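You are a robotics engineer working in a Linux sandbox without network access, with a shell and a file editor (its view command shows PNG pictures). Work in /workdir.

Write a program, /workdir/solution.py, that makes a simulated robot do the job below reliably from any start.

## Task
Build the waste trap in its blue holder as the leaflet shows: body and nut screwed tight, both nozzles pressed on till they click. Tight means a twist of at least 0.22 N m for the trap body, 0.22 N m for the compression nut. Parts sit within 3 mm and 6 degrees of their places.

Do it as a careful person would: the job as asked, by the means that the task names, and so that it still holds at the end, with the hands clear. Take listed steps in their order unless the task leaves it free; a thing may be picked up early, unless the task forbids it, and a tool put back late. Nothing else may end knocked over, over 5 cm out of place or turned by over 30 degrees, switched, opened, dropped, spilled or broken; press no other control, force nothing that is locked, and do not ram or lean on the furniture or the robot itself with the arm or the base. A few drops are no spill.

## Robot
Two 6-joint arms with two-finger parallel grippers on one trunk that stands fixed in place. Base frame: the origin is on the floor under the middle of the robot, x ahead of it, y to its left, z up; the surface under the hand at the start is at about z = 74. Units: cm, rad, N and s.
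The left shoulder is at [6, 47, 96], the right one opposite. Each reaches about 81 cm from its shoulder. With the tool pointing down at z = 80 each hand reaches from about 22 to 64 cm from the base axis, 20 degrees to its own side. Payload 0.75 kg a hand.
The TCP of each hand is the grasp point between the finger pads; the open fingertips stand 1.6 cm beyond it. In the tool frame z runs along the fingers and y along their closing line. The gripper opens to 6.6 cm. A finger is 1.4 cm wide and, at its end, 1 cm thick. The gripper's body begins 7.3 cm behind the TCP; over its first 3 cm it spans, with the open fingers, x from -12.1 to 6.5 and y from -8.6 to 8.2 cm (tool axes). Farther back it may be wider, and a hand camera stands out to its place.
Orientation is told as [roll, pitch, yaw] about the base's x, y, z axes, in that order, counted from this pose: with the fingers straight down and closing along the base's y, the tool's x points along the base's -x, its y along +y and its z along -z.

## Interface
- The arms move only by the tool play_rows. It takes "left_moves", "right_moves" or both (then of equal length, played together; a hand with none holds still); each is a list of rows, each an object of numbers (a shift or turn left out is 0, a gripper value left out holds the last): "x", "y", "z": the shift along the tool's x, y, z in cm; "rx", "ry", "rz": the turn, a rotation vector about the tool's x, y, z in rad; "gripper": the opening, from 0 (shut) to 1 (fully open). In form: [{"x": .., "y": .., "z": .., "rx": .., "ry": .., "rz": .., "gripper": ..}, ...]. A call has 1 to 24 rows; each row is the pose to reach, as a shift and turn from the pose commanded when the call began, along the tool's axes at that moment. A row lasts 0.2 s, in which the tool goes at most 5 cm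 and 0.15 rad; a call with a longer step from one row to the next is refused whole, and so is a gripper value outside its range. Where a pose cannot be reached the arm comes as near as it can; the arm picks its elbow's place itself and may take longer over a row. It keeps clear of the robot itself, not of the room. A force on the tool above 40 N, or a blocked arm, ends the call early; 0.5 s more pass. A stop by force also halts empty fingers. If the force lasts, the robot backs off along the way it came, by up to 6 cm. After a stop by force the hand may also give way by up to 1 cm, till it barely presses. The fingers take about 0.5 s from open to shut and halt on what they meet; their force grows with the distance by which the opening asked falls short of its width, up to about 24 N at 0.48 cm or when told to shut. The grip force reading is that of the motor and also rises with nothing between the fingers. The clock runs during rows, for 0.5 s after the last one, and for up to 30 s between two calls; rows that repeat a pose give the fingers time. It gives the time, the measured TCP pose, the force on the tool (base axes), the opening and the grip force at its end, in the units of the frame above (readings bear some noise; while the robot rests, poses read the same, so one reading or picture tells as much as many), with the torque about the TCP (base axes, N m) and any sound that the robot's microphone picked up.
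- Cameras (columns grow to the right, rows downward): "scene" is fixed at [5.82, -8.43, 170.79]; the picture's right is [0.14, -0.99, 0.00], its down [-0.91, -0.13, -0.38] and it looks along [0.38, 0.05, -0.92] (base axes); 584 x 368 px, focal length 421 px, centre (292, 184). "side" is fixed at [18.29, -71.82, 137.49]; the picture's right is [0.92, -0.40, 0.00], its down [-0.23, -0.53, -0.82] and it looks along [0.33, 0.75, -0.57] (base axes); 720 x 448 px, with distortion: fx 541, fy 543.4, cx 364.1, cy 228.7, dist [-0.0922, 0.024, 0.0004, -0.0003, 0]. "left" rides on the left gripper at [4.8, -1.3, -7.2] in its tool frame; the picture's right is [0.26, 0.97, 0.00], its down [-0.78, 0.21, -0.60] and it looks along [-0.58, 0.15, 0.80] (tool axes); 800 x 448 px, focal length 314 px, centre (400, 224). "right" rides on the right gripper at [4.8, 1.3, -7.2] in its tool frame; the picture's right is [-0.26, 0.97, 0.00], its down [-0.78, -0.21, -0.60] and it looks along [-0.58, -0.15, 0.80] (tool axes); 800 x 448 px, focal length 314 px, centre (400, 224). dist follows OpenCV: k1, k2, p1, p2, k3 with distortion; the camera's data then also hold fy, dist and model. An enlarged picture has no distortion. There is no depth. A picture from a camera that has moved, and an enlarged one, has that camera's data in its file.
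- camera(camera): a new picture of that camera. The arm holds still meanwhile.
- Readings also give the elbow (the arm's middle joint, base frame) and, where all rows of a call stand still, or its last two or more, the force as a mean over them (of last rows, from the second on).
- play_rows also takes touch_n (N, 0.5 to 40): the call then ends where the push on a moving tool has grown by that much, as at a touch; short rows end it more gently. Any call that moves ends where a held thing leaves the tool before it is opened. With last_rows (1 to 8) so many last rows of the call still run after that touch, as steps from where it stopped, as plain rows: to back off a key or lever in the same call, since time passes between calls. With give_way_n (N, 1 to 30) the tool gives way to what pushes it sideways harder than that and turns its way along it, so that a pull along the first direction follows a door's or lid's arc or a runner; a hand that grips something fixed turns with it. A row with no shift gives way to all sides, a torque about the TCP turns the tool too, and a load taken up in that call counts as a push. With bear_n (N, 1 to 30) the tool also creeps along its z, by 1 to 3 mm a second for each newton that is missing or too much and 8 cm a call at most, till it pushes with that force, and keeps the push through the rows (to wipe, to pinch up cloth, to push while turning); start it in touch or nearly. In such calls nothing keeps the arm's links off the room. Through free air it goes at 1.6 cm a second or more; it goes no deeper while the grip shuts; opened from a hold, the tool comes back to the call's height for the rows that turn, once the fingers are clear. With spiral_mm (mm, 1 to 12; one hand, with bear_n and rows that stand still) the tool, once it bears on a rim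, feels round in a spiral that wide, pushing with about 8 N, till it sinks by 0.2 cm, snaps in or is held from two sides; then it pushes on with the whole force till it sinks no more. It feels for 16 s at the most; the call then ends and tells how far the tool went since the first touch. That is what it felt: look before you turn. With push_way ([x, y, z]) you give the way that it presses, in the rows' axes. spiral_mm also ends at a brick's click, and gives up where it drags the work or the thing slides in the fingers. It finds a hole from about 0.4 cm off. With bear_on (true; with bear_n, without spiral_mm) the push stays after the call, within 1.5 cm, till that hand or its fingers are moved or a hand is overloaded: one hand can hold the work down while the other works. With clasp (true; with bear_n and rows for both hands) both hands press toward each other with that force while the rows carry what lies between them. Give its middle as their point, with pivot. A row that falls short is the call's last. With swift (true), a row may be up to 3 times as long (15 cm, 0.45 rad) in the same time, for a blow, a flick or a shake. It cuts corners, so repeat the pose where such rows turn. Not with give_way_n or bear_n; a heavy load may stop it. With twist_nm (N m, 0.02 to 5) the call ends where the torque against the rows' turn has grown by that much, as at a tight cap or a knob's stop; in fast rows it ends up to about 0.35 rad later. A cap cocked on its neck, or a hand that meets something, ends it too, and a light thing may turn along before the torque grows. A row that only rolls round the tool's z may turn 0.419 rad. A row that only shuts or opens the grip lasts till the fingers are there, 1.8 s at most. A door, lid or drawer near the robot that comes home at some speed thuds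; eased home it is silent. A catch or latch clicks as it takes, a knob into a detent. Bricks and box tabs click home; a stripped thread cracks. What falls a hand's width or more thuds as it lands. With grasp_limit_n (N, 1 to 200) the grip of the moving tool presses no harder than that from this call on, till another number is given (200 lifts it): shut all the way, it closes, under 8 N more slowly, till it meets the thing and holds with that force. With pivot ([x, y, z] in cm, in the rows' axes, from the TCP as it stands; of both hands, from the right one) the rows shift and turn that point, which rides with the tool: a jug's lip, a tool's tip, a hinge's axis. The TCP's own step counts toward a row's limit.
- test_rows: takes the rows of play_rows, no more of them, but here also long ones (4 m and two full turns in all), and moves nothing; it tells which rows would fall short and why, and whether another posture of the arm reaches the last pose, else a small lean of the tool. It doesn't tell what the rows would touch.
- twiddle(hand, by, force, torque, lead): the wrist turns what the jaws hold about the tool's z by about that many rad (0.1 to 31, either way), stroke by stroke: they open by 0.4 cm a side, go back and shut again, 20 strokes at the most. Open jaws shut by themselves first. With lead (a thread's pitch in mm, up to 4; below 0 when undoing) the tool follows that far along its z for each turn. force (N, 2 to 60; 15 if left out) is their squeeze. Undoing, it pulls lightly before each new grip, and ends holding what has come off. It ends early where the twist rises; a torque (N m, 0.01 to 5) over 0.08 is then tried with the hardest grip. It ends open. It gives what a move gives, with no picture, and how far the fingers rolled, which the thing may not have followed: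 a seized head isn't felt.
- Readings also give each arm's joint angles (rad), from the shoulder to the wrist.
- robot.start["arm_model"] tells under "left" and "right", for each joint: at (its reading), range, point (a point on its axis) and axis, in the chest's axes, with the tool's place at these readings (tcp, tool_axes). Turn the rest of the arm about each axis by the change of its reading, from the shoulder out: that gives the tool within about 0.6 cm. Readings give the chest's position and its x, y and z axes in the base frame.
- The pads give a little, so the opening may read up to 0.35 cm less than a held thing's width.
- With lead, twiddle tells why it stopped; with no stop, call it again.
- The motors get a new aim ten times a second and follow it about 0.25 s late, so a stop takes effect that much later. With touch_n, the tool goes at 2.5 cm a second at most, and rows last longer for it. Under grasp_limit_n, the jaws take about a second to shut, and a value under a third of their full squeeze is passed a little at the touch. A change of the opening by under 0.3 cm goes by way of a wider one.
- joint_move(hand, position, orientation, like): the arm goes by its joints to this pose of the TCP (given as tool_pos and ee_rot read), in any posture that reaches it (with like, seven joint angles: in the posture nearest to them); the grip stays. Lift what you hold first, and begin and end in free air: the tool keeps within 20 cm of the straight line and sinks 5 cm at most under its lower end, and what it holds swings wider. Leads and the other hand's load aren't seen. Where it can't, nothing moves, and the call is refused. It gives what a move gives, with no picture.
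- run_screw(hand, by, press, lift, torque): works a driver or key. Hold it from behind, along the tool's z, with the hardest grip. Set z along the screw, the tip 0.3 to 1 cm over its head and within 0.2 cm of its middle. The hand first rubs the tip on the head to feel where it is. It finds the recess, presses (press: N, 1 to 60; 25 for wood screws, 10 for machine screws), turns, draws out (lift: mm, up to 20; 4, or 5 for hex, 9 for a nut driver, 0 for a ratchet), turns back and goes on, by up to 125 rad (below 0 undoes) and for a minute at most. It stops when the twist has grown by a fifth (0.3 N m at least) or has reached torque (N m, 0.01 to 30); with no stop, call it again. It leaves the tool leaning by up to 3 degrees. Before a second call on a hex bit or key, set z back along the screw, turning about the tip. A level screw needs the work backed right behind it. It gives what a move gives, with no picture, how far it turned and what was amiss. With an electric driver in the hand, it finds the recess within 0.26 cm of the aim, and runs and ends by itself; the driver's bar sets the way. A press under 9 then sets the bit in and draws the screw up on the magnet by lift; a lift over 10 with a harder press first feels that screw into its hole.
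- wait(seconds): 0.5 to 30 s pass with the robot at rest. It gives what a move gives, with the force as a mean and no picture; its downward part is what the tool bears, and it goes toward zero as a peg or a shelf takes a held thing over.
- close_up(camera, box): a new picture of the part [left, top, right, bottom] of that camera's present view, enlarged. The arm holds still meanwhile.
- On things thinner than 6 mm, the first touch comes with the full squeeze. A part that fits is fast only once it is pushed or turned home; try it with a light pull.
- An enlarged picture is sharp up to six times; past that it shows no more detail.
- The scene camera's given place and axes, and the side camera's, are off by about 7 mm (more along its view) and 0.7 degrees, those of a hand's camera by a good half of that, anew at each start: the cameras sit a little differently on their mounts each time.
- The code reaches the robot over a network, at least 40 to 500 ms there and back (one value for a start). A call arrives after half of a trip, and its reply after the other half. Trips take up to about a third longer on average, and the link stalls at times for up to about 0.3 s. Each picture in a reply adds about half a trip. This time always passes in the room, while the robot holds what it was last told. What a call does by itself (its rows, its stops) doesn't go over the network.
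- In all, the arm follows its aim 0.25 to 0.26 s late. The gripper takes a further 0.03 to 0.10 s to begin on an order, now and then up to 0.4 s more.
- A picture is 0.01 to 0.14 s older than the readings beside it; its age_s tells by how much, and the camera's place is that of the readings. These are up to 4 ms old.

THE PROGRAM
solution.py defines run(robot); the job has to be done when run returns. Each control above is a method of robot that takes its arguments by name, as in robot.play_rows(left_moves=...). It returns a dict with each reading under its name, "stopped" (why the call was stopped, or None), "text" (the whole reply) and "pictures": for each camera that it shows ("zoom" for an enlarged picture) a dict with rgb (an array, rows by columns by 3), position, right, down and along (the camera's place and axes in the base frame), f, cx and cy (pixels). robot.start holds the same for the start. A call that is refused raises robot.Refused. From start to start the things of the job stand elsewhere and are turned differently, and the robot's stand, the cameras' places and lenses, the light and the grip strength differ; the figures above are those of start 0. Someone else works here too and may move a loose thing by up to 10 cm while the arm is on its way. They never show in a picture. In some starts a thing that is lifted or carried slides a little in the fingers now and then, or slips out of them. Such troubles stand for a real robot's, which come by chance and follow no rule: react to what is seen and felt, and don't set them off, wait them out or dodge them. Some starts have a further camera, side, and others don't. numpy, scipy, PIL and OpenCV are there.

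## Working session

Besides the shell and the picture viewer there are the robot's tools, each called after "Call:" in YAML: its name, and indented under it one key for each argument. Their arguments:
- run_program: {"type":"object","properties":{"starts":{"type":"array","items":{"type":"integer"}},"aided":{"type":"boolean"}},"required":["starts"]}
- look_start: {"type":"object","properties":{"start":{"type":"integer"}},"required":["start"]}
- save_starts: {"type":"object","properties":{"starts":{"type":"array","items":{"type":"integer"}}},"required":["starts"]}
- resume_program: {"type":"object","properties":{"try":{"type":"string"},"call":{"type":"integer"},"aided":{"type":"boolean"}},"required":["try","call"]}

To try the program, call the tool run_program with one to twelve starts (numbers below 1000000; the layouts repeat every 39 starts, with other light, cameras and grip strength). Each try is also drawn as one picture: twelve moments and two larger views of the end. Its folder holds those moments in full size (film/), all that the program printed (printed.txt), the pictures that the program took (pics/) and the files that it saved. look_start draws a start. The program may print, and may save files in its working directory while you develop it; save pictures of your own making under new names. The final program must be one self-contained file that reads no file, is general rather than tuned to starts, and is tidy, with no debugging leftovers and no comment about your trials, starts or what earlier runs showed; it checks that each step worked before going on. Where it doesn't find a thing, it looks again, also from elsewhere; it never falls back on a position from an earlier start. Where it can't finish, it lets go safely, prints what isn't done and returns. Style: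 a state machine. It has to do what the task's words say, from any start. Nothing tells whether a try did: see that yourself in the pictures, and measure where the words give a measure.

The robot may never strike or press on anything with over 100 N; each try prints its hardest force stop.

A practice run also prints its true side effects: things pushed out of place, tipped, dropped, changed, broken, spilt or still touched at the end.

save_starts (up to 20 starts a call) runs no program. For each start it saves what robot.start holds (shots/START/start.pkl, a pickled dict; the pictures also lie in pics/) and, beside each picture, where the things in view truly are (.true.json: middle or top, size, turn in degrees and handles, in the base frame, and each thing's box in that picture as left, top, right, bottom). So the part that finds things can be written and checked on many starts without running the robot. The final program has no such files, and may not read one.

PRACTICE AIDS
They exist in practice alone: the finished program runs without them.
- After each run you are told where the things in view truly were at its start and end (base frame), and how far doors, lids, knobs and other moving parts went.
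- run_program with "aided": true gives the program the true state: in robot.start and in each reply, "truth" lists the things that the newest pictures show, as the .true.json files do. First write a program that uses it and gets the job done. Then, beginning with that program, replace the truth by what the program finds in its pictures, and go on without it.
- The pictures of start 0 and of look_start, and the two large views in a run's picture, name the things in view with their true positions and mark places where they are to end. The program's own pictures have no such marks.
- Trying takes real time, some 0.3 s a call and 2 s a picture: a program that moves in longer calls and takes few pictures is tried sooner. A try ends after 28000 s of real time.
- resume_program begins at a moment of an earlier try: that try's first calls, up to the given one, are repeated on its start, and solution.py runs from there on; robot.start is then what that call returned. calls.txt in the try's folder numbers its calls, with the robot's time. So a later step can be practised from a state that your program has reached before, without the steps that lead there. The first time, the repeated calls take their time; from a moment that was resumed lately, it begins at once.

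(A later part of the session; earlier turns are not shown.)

```bash
cd /workdir/dev; cat p0_head.py p4_shapes.py p5_find.py; cat devhook.py br.sh lg.sh
```

```text
"""Builds the waste trap in its holder, step by step as the leaflet shows.

Units are cm, rad, N and s. Poses are 4 x 4 matrices in the base frame unless said otherwise.
"""
import itertools

import cv2
import numpy as np
from scipy import ndimage
from scipy.spatial import ConvexHull
from scipy.spatial.transform import Rotation

TABLE = 74.0
UP = np.array([0.0, 0.0, 1.0])


class Trouble(Exception):
    """Something has not gone as it should."""


# ---------------------------------------------------------------- poses

def rot_x(a):
    c, s = np.cos(a), np.sin(a)
    return np.array([[1, 0, 0], [0, c, -s], [0, s, c]])


def rot_y(a):
    c, s = np.cos(a), np.sin(a)
    return np.array([[c, 0, s], [0, 1, 0], [-s, 0, c]])


def rot_z(a):
    c, s = np.cos(a), np.sin(a)
    return np.array([[c, -s, 0], [s, c, 0], [0, 0, 1]])


def rot_exp(w):
    return cv2.Rodrigues(np.array(w, float))[0]


def rot_log(R):
    return Rotation.from_matrix(R).as_rotvec()


def pose(p=(0, 0, 0), R=None):
    T = np.eye(4)
    T[:3, 3] = p
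    if R is not None:
        T[:3, :3] = R
    return T


def inverse(T):
    return pose(-T[:3, :3].T @ T[:3, 3], T[:3, :3].T)


def carry(T, points):
    return np.asarray(points, float) @ T[:3, :3].T + T[:3, 3]


def twist(T):
    """Shift and rotation vector of a pose, as six numbers."""
    return np.concatenate([T[:3, 3], rot_log(T[:3, :3])])


def untwist(x):
    return pose(x[:3], rot_exp(x[3:]))


def adjoint(T):
    """Carries a small shift and turn from the axes of the pose T into those of its parent."""
    R = T[:3, :3]
    return np.block([[R, np.cross(T[:3, 3], R.T).T], [np.zeros((3, 3)), R]])


def shifted(T, d):
    return pose(T[:3, 3] + d, T[:3, :3])


def unit(v):
    v = np.asarray(v, float)
    return v / (np.linalg.norm(v, axis=-1, keepdims=True) + 1e-12)


def wrap(a, period=2 * np.pi):
    return (a + period / 2) % period - period / 2


def swing(a, b):
    """The smallest rotation that takes direction a to direction b."""
    a, b = unit(a), unit(b)
    n = np.cross(a, b)
    return rot_exp(unit(n) * np.arctan2(np.linalg.norm(n), a @ b))


def heading(T):
    return np.arctan2(T[1, 0], T[0, 0])


def lean(T):
    return np.arccos(np.clip(T[2, 2], -1, 1))


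# ---------------------------------------------------------------- the things of the job, z = 0 at the foot

def turned(paint, *profile, at=None):
    return Lathe(profile, paint, at)


def holder_shape():
    wall = [(3.92, 1.2), (3.92, 2.82), (2.8, 2.82), (2.61, 2.65), (2.61, 1.2)]
    sides = [Block([(*hexagon(r)[j], z) for r, z in wall for j in (k - 1, k)], SLATE) for k in range(6)]
    screws = [turned(STEEL, (0, 1.1), (0.3, 1.1), (0.3, 1.42), (0, 1.42), at=pose((x, y, 0)))
              for x in (-4, 4) for y in (-5, 5)]
    return Solid(box(-4.98, 4.98, -5.97, 5.97, 0, 1.2, SLATE), *sides, *screws)


def leaflet_shape():
    """A sheet that leans back from its foot; only its lower edges stand out against the table."""
    sheet = [[(0.525 * z + back, y, z) for back in (0, 0.3) for z in heights for y in (-21, 21)]
             for heights in ((0.1, 10), (10, 26.3))]
    return Solid(Block(sheet[0], WHITE, [(0, 1), (0, 2), (1, 3)]), Block(sheet[1], WHITE, []))


def body_shape():
    shell = turned(WHITE, (2.9, 0), (2.9, 5.77), (2.2, 5.77), (2.2, 7.8), (1.89, 7.8), (1.64, 7.35),
                   (1.64, 5.5), (2.5, 5.5), (2.5, 0))
    outlet = turned(WHITE, (0, 2.51), (1.6, 2.51), (1.6, 4.52), (1.95, 4.52), (1.95, 6), (1.33, 6), (1.33, 3),
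                    (0, 3), at=pose((0, 0, 3.48), rot_y(np.pi / 2)))
    return Solid(shell, outlet)


def pipe_shape():
    tube = turned(WHITE, (1.28, 0), (1.6, 0), (1.6, 10.03), (2.1, 10.03), (2.1, 11.5), (1.28, 11.5))
    sockets = [turned(WHITE, (0, 6.4), (1.255, 6.4), (1.255, 9.5), (0.86, 9.5), (0.86, 8), (0, 8),
                      at=pose((side * 4.8, 0, 0))) for side in (-1, 1)]
    arms = [turned(WHITE, (0, 1.36), (0.91, 1.36), (0.91, 3.9), (0, 3.9),
                   at=pose((0, 0, 7), rot_y(side * np.pi / 2))) for side in (-1, 1)]
    return Solid(tube, *sockets, *arms)


def finger_shape(side):
    """One finger in the tool frame, with y counted from its pad."""
    mirror = [1, side, 1]
    blade = [(0.87, -0.04, 1.6), (0.87, 0.16, 1.6), (-0.11, -0.04, 1.6), (-0.11, 0.16, 1.6),
             (1.78, 0.4, -3), (1.78, 2.18, -3), (-2.11, 0.51, -4), (-2.11, 2.2, -4)]
    root = [(1.8, 0.5, -3), (1.8, 2.3, -3), (-2.3, 0.6, -4), (-2.3, 2.3, -4),
            (-3.4, 0.8, -7.3), (-3.4, 2.4, -7.3), (2.2, 0.7, -7.3), (2.2, 2.4, -7.3)]
    knuckle = [(2 + 1.25 * np.cos(t), y, 1.25 * np.sin(t) - 5.6) for t in np.arange(10) * np.pi / 5
               for y in (0.55, 2.35)]
    return Solid(Block(np.multiply(blade, mirror), BLACK, [(1, 5), (0, 2), (2, 6)]),
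                 Block(np.multiply(root, mirror), BLACK, []), Block(np.multiply(knuckle, mirror), BLACK, []))


FINGERS = {side: finger_shape(side) for side in (1, -1)}

SHAPES = {
    "holder": holder_shape(),
    "mat": Solid(box(-12, 22, -25, 25, -1, -0.5, MAT, [])),
    "neighbours": Solid(*(box(-14, 28, side * near, side * 70, 0, high, NOTHING)
                          for side in (1, -1) for near, high in ((32.5, 2), (37, 8)))),
    "board": Solid(box(-3.6, 3.6, -19, 19, 0, 0.78, SAGE), box(-3.4, 3.4, 14.15, 15.9, 0.78, 1.58, SAGE),
                   turned(SAGE, (0, 0.78), (1.21, 0.78), (1.21, 2.85), (0, 2.85), at=pose((0, -12.5, 0)))),
    "leaflet": leaflet_shape(),
    "bottom": Solid(turned(WHITE, (0, 2.02), (2.82, 2.02), (2.82, 4.06), (2.44, 4.06), (2.44, 5.6), (2.11, 5.6),
                           (2.11, 2.48), (0, 2.48)), prism(hexagon(2.44), 0, 2.02, WHITE)),
    "catcher": Solid(turned(BLUE, (0, 0), (1.85, 0), (1.97, 0.15), (1.97, 2.28), (1.73, 2.28), (1.73, 0.2),
                            (0.355, 0.2), (0.355, 3.78), (0.65, 3.78), (0.65, 5), (0, 5))),
    "seal": Solid(turned(BLACK, (2.57, 0), (2.825, 0), (2.88, 0.055), (2.88, 0.445), (2.825, 0.5), (2.57, 0.5),
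                         (2.515, 0.445), (2.515, 0.055))),
    "body": body_shape(),
    "cone": Solid(turned(RED, (1.65, 0), (1.72, 0), (1.87, 0.45), (2.145, 0.45), (2.145, 0.9), (1.68, 0.9))),
    "nut": Solid(turned(GREY, (2.3, 0), (2.64, 0), (2.64, 2.2), (1.78, 2.2), (1.64, 2.05), (1.64, 1.9),
                        (2.3, 1.9))),
    "pipe": pipe_shape(),
    "valve": Solid(turned(YELLOW, (0, 0), (0.69, 0), (0.8, 0.12), (0.8, 1.47), (0.6, 1.47), (0.6, 2.68),
                          (0.48, 2.8), (0, 2.8))),
    "nozzle": Solid(turned(GREY, (1.3, 0), (1.62, 0), (1.62, 1.3), (1.02, 1.3), (1.05, 3.8), (0.9, 4.4),
                           (0.68, 4.4), (0.68, 1), (1.3, 1))),
    "washer": Solid(turned(GREEN, (0.95, 0), (1.2, 0), (1.2, 0.73), (1.99, 0.73), (1.99, 1.2), (0.95, 1.2))),
}


# ---------------------------------------------------------------- finding things in pictures

# The turn after which a thing looks the same again; round things have none.
PERIOD = {"holder": np.pi, "board": 2 * np.pi, "leaflet": 2 * np.pi, "bottom": np.pi / 3, "body": 2 * np.pi,
          "pipe": np.pi}
FURNITURE = ("holder", "board", "leaflet")
RINGS = ("seal", "cone", "washer")
FALLEN = 0.64


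class Thing(Frame):
    """One thing of the job: loose on the table, riding in a hand, or built in."""

    def __init__(self, name, local, parent=None):
        super().__init__(local, parent, SHAPES[name])
        self.name, self.paint, self.built, self.sure = name, self.solid.pieces[0].paint, False, False

    @property
    def middle(self):
        return carry(self.T, self.solid.middle)

    def loosen(self, frame, deviations):
        """Sets how far a fit may shift and turn the thing, along and about the axes of that frame."""
        carried = adjoint(inverse(self.T) @ frame) * deviations
        carried[5] *= 1.0 if self.name in PERIOD else 0.02
        self.believe(carried @ carried.T)

    def doubt(self, across, height, tilt, turn):
        """Loosens the thing about the point on which it rests."""
        T = self.T
        if lean(T) > 0.1:
            height, tilt = max(height, min(across / 3, 0.3)), max(tilt, turn)
        foot = np.r_[carry(T, self.solid.middle * UP)[:2], carry(T, self.solid.corners)[:, 2].min()]
        self.loosen(pose(foot), [across, across, height, tilt, tilt, turn])

    def trust(self):
        """Leaves a fit little freedom with a loose thing, less with a built one, and none with the rest."""
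        if self.built:
            self.doubt(0.03, 0.01, 0.003, 0.01)
        elif self.name == "holder" or self.parent:
            self.believe(None)
        else:
            self.doubt(0.1, 0.01, 0.002, 0.01)


def attitudes(name):
    """The orientations in which a thing may rest, each with a handicap for being unusual."""
    if name in FURNITURE:
        turns = np.arange(-0.24, 0.25, 0.06)
        return [(rot_z(a + b), 0.03 * b) for a in turns for b in ((0, np.pi) if name == "board" else (0,))]
    upright = [rot_z(a) for a in np.arange(0, PERIOD.get(name, 0.1), np.pi / 12)]
    tilts = [] if name in RINGS else [0.9, np.pi / 2] if name == "pipe" else [np.pi / 2]
    sides = (0, np.pi) if name == "body" else (0,)
    fallen = [rot_z(a) @ rot_x(tilt) @ rot_z(side) for tilt in tilts for side in sides
              for a in np.arange(20) * np.pi / 10]
    inverted = [R @ rot_x(np.pi) for R in upright if name in ("bottom", "body", "cone", "nut", "washer")]
    return [(R, 0.0) for R in upright] + [(R, 0.08) for R in fallen] + [(R, 0.15) for R in inverted]


def support_height(points, room):
    """The height of the table, or of the board or holder on it, under each point."""
    heights = np.full(len(points), TABLE)
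    for thing in room:
        if thing.name in ("holder", "board"):
            local = carry(inverse(thing.T), points)
            for piece in (piece for piece in thing.solid.pieces if isinstance(piece, Block)):
                low, high = piece.corners.min(axis=0), piece.corners.max(axis=0)
                over = ((local[:, :2] > low[:2]) & (local[:, :2] < high[:2])).all(axis=1)
                heights[over] = np.maximum(heights[over], TABLE + high[2])
    return heights


def dropped(name, T, room=()):
    """The pose T moved up or down till the thing rests on what is under it."""
    points = carry(T, SHAPES[name].corners)
    return shifted(T, UP * (support_height(points, room) - points[:, 2]).max())


def cover(view, things):
    """The pixels that the things hide."""
    hidden = np.zeros(view.size[::-1], np.uint8)
    for thing in things:
        for piece in thing.solid.pieces:
            pixels = view.project(carry(thing.T, piece.corners)).clip(-1e4, 1e4)
            cv2.fillConvexPoly(hidden, cv2.convexHull(pixels.round().astype(np.int32)), 1)
    return hidden


def spots(view, image, solid, low, high):
    """Places over a stretch of the table where the image shows a blot of the solid's size, best first."""
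    blur = 0.35 * np.prod(np.ptp(solid.corners, axis=0)[:2]) ** 0.5
    step, margin = blur / 5, 3 * blur
    x, y = np.meshgrid(*(np.arange(a - margin, b + margin, step) for a, b in zip(low, high)))
    grid = np.stack([x, y, np.full(x.shape, TABLE + solid.middle[2])], axis=-1)
    pixels = view.project(grid)
    seen = lookup(image, pixels)[..., 0] * view.holds(pixels, 0)
    blot = cv2.GaussianBlur(seen, (0, 0), 5) - 0.7 * cv2.GaussianBlur(seen, (0, 0), 12)
    peak = (blot == ndimage.maximum_filter(blot, 11)) & (blot > 0.02)
    peak &= ((grid[..., :2] > low) & (grid[..., :2] < high)).all(axis=-1)
    return grid[peak][np.argsort(-blot[peak])]


def grain(image, floor):
    """The direction of an image's edges as a doubled angle, of full length where they are clear."""
    dx, dy = (cv2.Sobel(np.float32(image), -1, *way, scale=0.25).reshape(*image.shape[:2], -1)
              for way in ((1, 0), (0, 1)))
    power = (dx * dx + dy * dy).sum(axis=2) + floor ** 2
    return (dx * dx - dy * dy).sum(axis=2) / power, 2 * (dx * dy).sum(axis=2) / power


def matches(view, image, name, spot):
    """Scores the thing's silhouette in each attitude near a spot: (score, handicap, pose), best first."""
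    solid, eye = SHAPES[name], view.camera.T[:3, 3]
    step = np.clip(solid.radius / 20, 0.1, 0.5)
    half, slack = int(solid.radius / step) + 4, int(0.7 * solid.radius / step) + 2
    grid = np.mgrid[-half - slack:half + slack + 1, -half - slack:half + slack + 1].transpose(1, 2, 0)
    grid = spot + step * grid @ swing(UP, spot - eye).T[:2]
    pixels = view.project(grid)
    seen, edges = lookup(image, pixels)[..., 0] * view.holds(pixels, 0), grain(lookup(view.rgb, pixels), 25)
    rays, found = unit(grid[slack:-slack, slack:-slack] - eye).reshape(-1, 3), []
    for R, handicap in attitudes(name):
        T = pose(spot - R @ solid.middle, R)
        inside = np.uint8(cast([(solid, T)], eye, rays)[3] == 0).reshape(2 * half + 1, -1)
        around, rim = cv2.dilate(inside, np.ones((7, 7), np.uint8)) - inside, grain(inside, 0.3)
        kernels = [inside / inside.sum() - around / around.sum(), *(rim / np.hypot(*rim).sum())]
        score = sum(cv2.matchTemplate(layer, np.float32(kernel), cv2.TM_CCORR)
                    for layer, kernel in zip([seen, *edges], kernels)) / 2
        row, column = np.unravel_index(score.argmax(), score.shape)
        ray = grid[row + half, column + half] - eye
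        place = eye + ray * (carry(dropped(name, T), solid.middle)[2] - eye[2]) / ray[2]
        found.append((score.max() - handicap, handicap, pose(place - R @ solid.middle, R)))
    return sorted(found, key=lambda match: -match[0])


def agreement(view, thing, room):
    """From 0 to 1: how much of the thing's outline the view bears out."""
    if not len(outline := Outline(view, thing, room, 4.0)):
        return 0.0
    outline.search(3)
    return outline.misfit(2.5)[1].sum() / (len(outline) + 3)


def hexagon_turn(view, bottom, room):
    """By how much the trap bottom must be turned for the edges of its shaded hexagon to lie on those seen."""
    start, turns, scores = bottom.local, np.radians(np.arange(-30, 30, 2)), []
    for turn in turns:
        bottom.local = start @ pose(R=rot_z(turn))
        outline = Outline(view, bottom, room, 2.0)
        low = np.flatnonzero(outline.points[:, 2] < 1.9)
        if len(low) < 10:
            break
        line = outline.pixels[low, None] + np.arange(-2, 2.1, 0.5)[:, None] * outline.across[low, None]
        light = lookup(view.shade, line)[..., 0]
        scores.append(np.sqrt(np.abs(light[:, 4:] - light[:, :-4]).max(axis=1)).mean())
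    bottom.local = start
    return turns[np.argmax(scores)] if len(scores) == len(turns) else 0.0


def seat(view, name, T, room):
    """A thing fitted to the view from a rough pose, resting on what lies under it."""
    ray = carry(T, SHAPES[name].middle) - view.camera.T[:3, 3]
    if name not in FURNITURE:
        T = shifted(T, ray * (dropped(name, T, room)[2, 3] - T[2, 3]) / ray[2])
    thing = Thing(name, T)
    thing.doubt(2.0, *((0.01, 0.001) if name in FURNITURE else (0.2, 0.02)), 0.15)
    widest = max(0.12 * thing.solid.radius * view.f / np.linalg.norm(ray), 5)
    fit([view], [thing], room + [thing], np.geomspace(widest, 2, 3 if widest < 8 else 5), [thing])
    return thing


def find(view, name, low, high, room, places=6):
    """The likeliest thing of that name over a stretch of the table, and its merit from 0 to 1."""
    solid, best = SHAPES[name], (0.0, None)
    paint = solid.pieces[0].paint
    image = view.map(paint) * (1 - cover(view, [thing for thing in room if thing.paint == paint]))
    middle = np.array([*np.add(low, high) / 2, TABLE + solid.middle[2]])
    for spot in [middle] if name in ("board", "leaflet") else spots(view, image, solid, low, high)[:places]:
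        tried = []
        for score, handicap, T in matches(view, image, name, spot):
            if len(tried) == 3 or score < max(best[0] - 0.2, 0.1):
                break
            if not any(T[:3, 2] @ R[:, 2] > 0.8 and (name != "board" or T[:3, 0] @ R[:, 0] > 0) for R in tried):
                tried.append(T[:3, :3])
                thing = seat(view, name, T, room)
                merit = (score + agreement(view, thing, room + [thing]) - handicap) / 2
                best = max(best, (merit, thing), key=lambda result: result[0])
        if best[0] > 0.62:
            break
    return best


def mosaic(whole, tiles):
    """A picture enlarged, with sharp tiles laid into it at its own brightness."""
    zoom = round(tiles[0]["f"] / whole["f"])
    rgb = cv2.resize(np.float32(whole["rgb"]), None, fx=zoom, fy=zoom, interpolation=cv2.INTER_LINEAR)
    joined = dict(whole, rgb=rgb, **{key: zoom * whole[key] for key in ("f", "cx", "cy")})
    for tile in tiles:
        k = joined["f"] / tile["f"]
        onto = np.array([[k, 0, joined["cx"] - 0.5 - k * (tile["cx"] - 0.5)],
                         [0, k, joined["cy"] - 0.5 - k * (tile["cy"] - 0.5)]])
        laid = cv2.warpAffine(np.float32(tile["rgb"]), onto, rgb.shape[1::-1], borderValue=(-1e6,) * 3)
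        there = laid[..., 0] >= 0
        rgb[there] = laid[there] * np.median((rgb[there] + 1) / (laid[there] + 1))
    return joined


def mat_gains(picture, camera, points, hiders=()):
    """The gains that give the brown mat its usual colour in a picture, from points that mostly lie on it."""
    view = View(picture, camera)
    pixels = view.project(points)
    hidden = cv2.dilate(cover(view, hiders), np.ones((15, 15), np.uint8))
    colours = lookup(view.rgb, pixels[view.holds(pixels) & (lookup(hidden, pixels)[:, 0] == 0)])
    shade = shades(colours) / [0.15, 0.015, 0.01]
    alike = (((shade[:, None] - shade) ** 2).sum(axis=2) < 1) & (colours.mean(axis=1) > 55)
    return MAT_COLOUR / colours[alike[alike.sum(axis=1).argmax()]].mean(axis=0)


def spread_points(low, high, gap):
    return np.array([(x, y, TABLE) for x in np.arange(low[0], high[0], gap)
                     for y in np.arange(low[1], high[1], gap)])




# ================================================================ DEV ONLY
import pickle, time, os, sys, traceback
NAME={'trap bottom':'bottom','crumb catcher':'catcher','large seal':'seal','cone washer':'cone','inlet pipe':'pipe','check valve':'valve','inlet washer':'washer','trap body':'body','compression nut':'nut','hose nozzle':'nozzle','parts board':'board'}
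np.set_printoptions(precision=2,suppress=True,linewidth=200)
JOB=[None]
class Proxy:
    def __init__(s,robot): s.robot=robot; s.n=0; s.start=robot.start; s.Refused=robot.Refused; s.truth=robot.start.get('truth'); s.t=0
    def __getstate__(s): return dict(n=s.n,start=dict(s.start,pictures={k:dict(p,rgb=np.zeros(p['rgb'].shape[:2]+(0,))) for k,p in s.start['pictures'].items()}),truth=None,t=s.t)
    def __getattr__(s,k):
        if k.startswith('__') or k=='robot': raise AttributeError(k)
        def call(**kw):
            r=getattr(s.robot,k)(**kw); s.n+=1; s.t=r.get('time',s.t)
            if r.get('truth'): s.truth=r['truth']
            if k not in('camera','close_up'):
                lines=[l for l in r['text'].split('\n') if not l.startswith(('left','right','chest','time','stopped','stops so far'))]
                if lines or r['stopped']: log(f'   ! [{s.n}] {(r["stopped"] or "").split("; the commanded")[0]} | '+' '.join(lines)[:300])
            return r
        return call
def log(*a):
    with open('log.txt','a') as f: __builtins__['print'](*a,file=f) if isinstance(__builtins__,dict) else __builtins__.print(*a,file=f)
def print(*a): log('>>',*a); sys.stdout.write(' '.join(map(str,a))+'\n')
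def draw(view,room,tag,spacing=5.0):
    im=np.clip(view.rgb[:,:,::-1],0,255).astype(np.uint8).copy()
    for t in room:
        o=Outline(view,t,room,spacing)
        for p in o.pixels:
            q=p.round().astype(int); im[q[1],q[0]]=(0,255,255) if hasattr(t,'name') else (255,0,255)
    cv2.imwrite(f'v_{tag}.jpg',im,[cv2.IMWRITE_JPEG_QUALITY,90])
def tw(x): return f'{x[:3]} {np.degrees(x[3:]).round(1)}'
def wrapped(cls,name):
    def deco(f):
        old=getattr(cls,name); g=lambda self,*a,**k: f(old,self,*a,**k); g.__name__=name; setattr(cls,name,g)
    return deco
@wrapped(Room,'look')
def _(old,self,arm,*a):
    f0,l0=arm.faults.copy(),arm.local_fault.copy(); before={t:t.local for t in self.things}
    view=old(self,arm,*a); d=twist(inverse(arm.model(arm.q,f0)@untwist(l0))@arm.tool.T)
    draw(view,self.in_sight(),f'{self.robot.n:03d}')
    mv={t:twist(inverse(before[t])@t.local) for t in self.things}
    log(f'  . look {self.robot.n} {arm.side[0]} {tw(d)}', ' '.join(f'{t.name}{tw(m)}' for t,m in mv.items() if np.linalg.norm(m[:3])>.12 or np.linalg.norm(m[3:5])>.02))
    return view
@wrapped(Room,'pin')
def _(old,self,view,t):
    T=t.T; a=agreement(view,t,self.in_sight()); m=old(self,view,t)
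    if m!=a: draw(view,self.in_sight(),f'{self.robot.n:03d}')
    log(f'  {"." if m==a and m>.3 else "?"} pin {t.name} {a:.2f}'+(f' -> {m:.2f} moved {t.T[:3,3]-T[:3,3]} lean {np.degrees(lean(T)):.0f}->{np.degrees(lean(t.T)):.0f}' if m!=a else ''))
    return m
@wrapped(Room,'search')
def _(old,self,view,name,*a):
    t=old(self,view,name,*a)
    if t is None or JOB[0].arm is not None or lean(t.T)>.2: log(f'  search {name}:',t and f'{t.middle} lean {np.degrees(lean(t.T)):.0f}')
    return t
@wrapped(Room,'revise')
def _(old,self,view):
    old(self,view); draw(view,self.things,f'{self.robot.n:03d}',4)
def where():
    j=JOB[0]; T=j.seating(j.part); a=j.arm
    return f'{T[:3,3]} lean {np.degrees(lean(T)):.1f} yaw {np.degrees(heading(j.part.T)):.0f} F {a.force.round()} op {a.opening}'
def truth():
    j=JOB[0]
    if j.robot.truth: log('  . truth',' '.join(f"{NAME[u['name']]} {np.round(np.array(u['centre'][:2])-j.room.holder.T[:2,3],1)} {u['foot_top_z'][0]} t{u['tilt']} y{u['yaw']:.0f};" for u in j.robot.truth if u['name'] in NAME and np.linalg.norm(u['centre'][:2]-j.room.holder.T[:2,3])<6 and u['centre'][2]>76))
@wrapped(Arm,'play')
def _(old,self,path,*a,**k):
    r=old(self,path,*a,**k)
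    if k.get('touching') and len(path)>1 and JOB[0].steps: log('  . touch',where())
    return r
@wrapped(Job,'grip')
def _(old,self,w):
    miss=self.arm.miss(self.part.T@self.way.hold.T,PINCH)
    try: old(self,w)
    finally: log(f'  . grip {self.arm.opening} of {w}',miss)
@wrapped(Job,'wind')
def _(old,self,angle,rate):
    q=self.arm.q[5]; r=old(self,angle,rate); log(f'  . wind {angle:.2f} got {abs(self.arm.q[5]-q):.2f} M {self.arm.torque:.2f}',where()); return r
@wrapped(Job,'tighten')
def _(old,self):
    q=self.arm.q[5]; r=old(self); log(f'  tighten {r} by {abs(self.arm.q[5]-q):.3f} M {self.arm.torque:.2f}',where()); return r
def state(name):
    @wrapped(Job,name)
    def _(old,self):
        log(f'{name} [{self.robot.n}] t={self.robot.t:.0f}', self.step.name if self.steps else '')
        if name in('choose','screw') and self.setbacks==0: save(self,name)
        t0=time.process_time(); step=self.steps and self.step; r=old(self)
        if name=='choose' and r==self.fetch:
            w=self.way; log(f'  plan {w.arm.side} score {w.score:.2f} pitch {np.degrees(w.hold.pitch):.0f} detour {w.detour} from {w.thing.middle} lean {np.degrees(lean(w.thing.T)):.0f} {w.thing.name} to {w.goal[:3,3]} lean {np.degrees(lean(w.goal)):.0f} cpu {time.process_time()-t0:.1f}')
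        if name=='check':
            T=self.part.local; log(f'  seated {self.part.built} {step.name} {T[:3,3]-[step.aside,0,0]} lean {np.degrees(lean(T)):.1f} yaw {np.degrees(heading(self.part.T)):.0f} (seat {step.seat})'); truth()
        if name in('hover','insert','press'): log('  . after',where())
        return r
for _n in 'survey search choose fetch set_down hover insert press release check screw recover finish'.split(): state(_n)
class Saver(pickle.Pickler):
    def persistent_id(s,o):
        if isinstance(o,type) and globals().get(o.__name__) is o and o.__module__==__name__: return ('g',o.__name__)
        if isinstance(o,Solid):
            for k,v in list(SHAPES.items())+list(FINGERS.items()):
                if v is o: return ('s',k)
        if isinstance(o,Step):
            for k,v in enumerate(STEPS):
                if v is o: return ('t',k)
        if isinstance(o,View): return ('n',0)
class Loader(pickle.Unpickler):
    def persistent_load(s,p): return {'g':lambda k:globals()[k],'s':lambda k:{**SHAPES,**FINGERS}[k],'t':lambda k:STEPS[k],'n':lambda k:None}[p[0]](p[1])
def save(job,tag):
    for a in job.arms: a.reply={k:v for k,v in a.reply.items() if k!='pictures'}
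    with open(f'ck_{job.robot.n:03d}_{tag}.pkl','wb') as f: Saver(f).dump(job)
def compare(job):
    for u in job.robot.truth or ():
        if u['name'] in NAME:
            ts=job.room.named(NAME[u['name']])
            if not ts: log('  MISSING',u['name'],u['centre']); continue
            t=min(ts,key=lambda t:np.linalg.norm(t.middle-u['centre'])); e=t.middle-u['centre']; dl=np.degrees(lean(t.T))-u['tilt']
            log('  '+('BAD' if np.linalg.norm(e)>1.0 or abs(dl)>20 else '.'),t.name,e.round(1),f'lean {np.degrees(lean(t.T)):.0f} true {u["tilt"]}')
def surveyed(robot):
    job=JOB[0]=Job(Proxy(robot)); job.robot.truth=None; seen={}
    old=job.room.calibrate
    def cal(view):
        views=old(view); [draw(v,job.room.in_sight(),f'cal{i}') for i,v in enumerate(views)]; return views
    job.room.calibrate=cal
    job.survey(); del job.room.calibrate; job.robot.truth=robot.camera(camera='scene').get('truth'); compare(job); log('missing',job.room.missing()); save(job,'choose')
def run(robot):
    try:
        if RESUME=='survey': return surveyed(robot)
        if RESUME:
            job=Loader(open(RESUME,'rb')).load(); job.robot.robot=robot; job.robot.Refused=robot.Refused; first=RESUME.rsplit('_',1)[1][:-4]
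        else: job,first=Job(Proxy(robot)),'survey'
        JOB[0]=job; job.run(getattr(job,first))
    except Exception: log(traceback.format_exc())
RESUME=None
#!/bin/bash
# brief: only notable lines with the preceding state line
for s in "${@:2}"; do echo "== $s"; awk '/^[a-z_]+ \[[0-9]+\]/{st=$1 $2 $4; next} /^>>|^  \? |seated False|detour True|^  search|Traceback|Error|^   ! .*stopped in.*(force|left the|block)/{l=st" "$0; gsub(/ +/," ",l); k=$0; if(k!=last) print substr(l,1,170); last=k}' /workdir/runs/$1_start$s/log.txt; done
#!/bin/bash
# lg.sh RUN START FROM TO [all]
f=/workdir/runs/$1_start$2/log.txt
awk -v a=$3 -v b=$4 '/^[a-z_]+ \[[0-9]+\]/{n=substr($2,2)+0} n>=a&&n<=b' $f | { if [ -z "$5" ]; then grep -v '^  \. '; else grep -v '^  \. truth'; fi; } | cut -c1-${W:-190}
```

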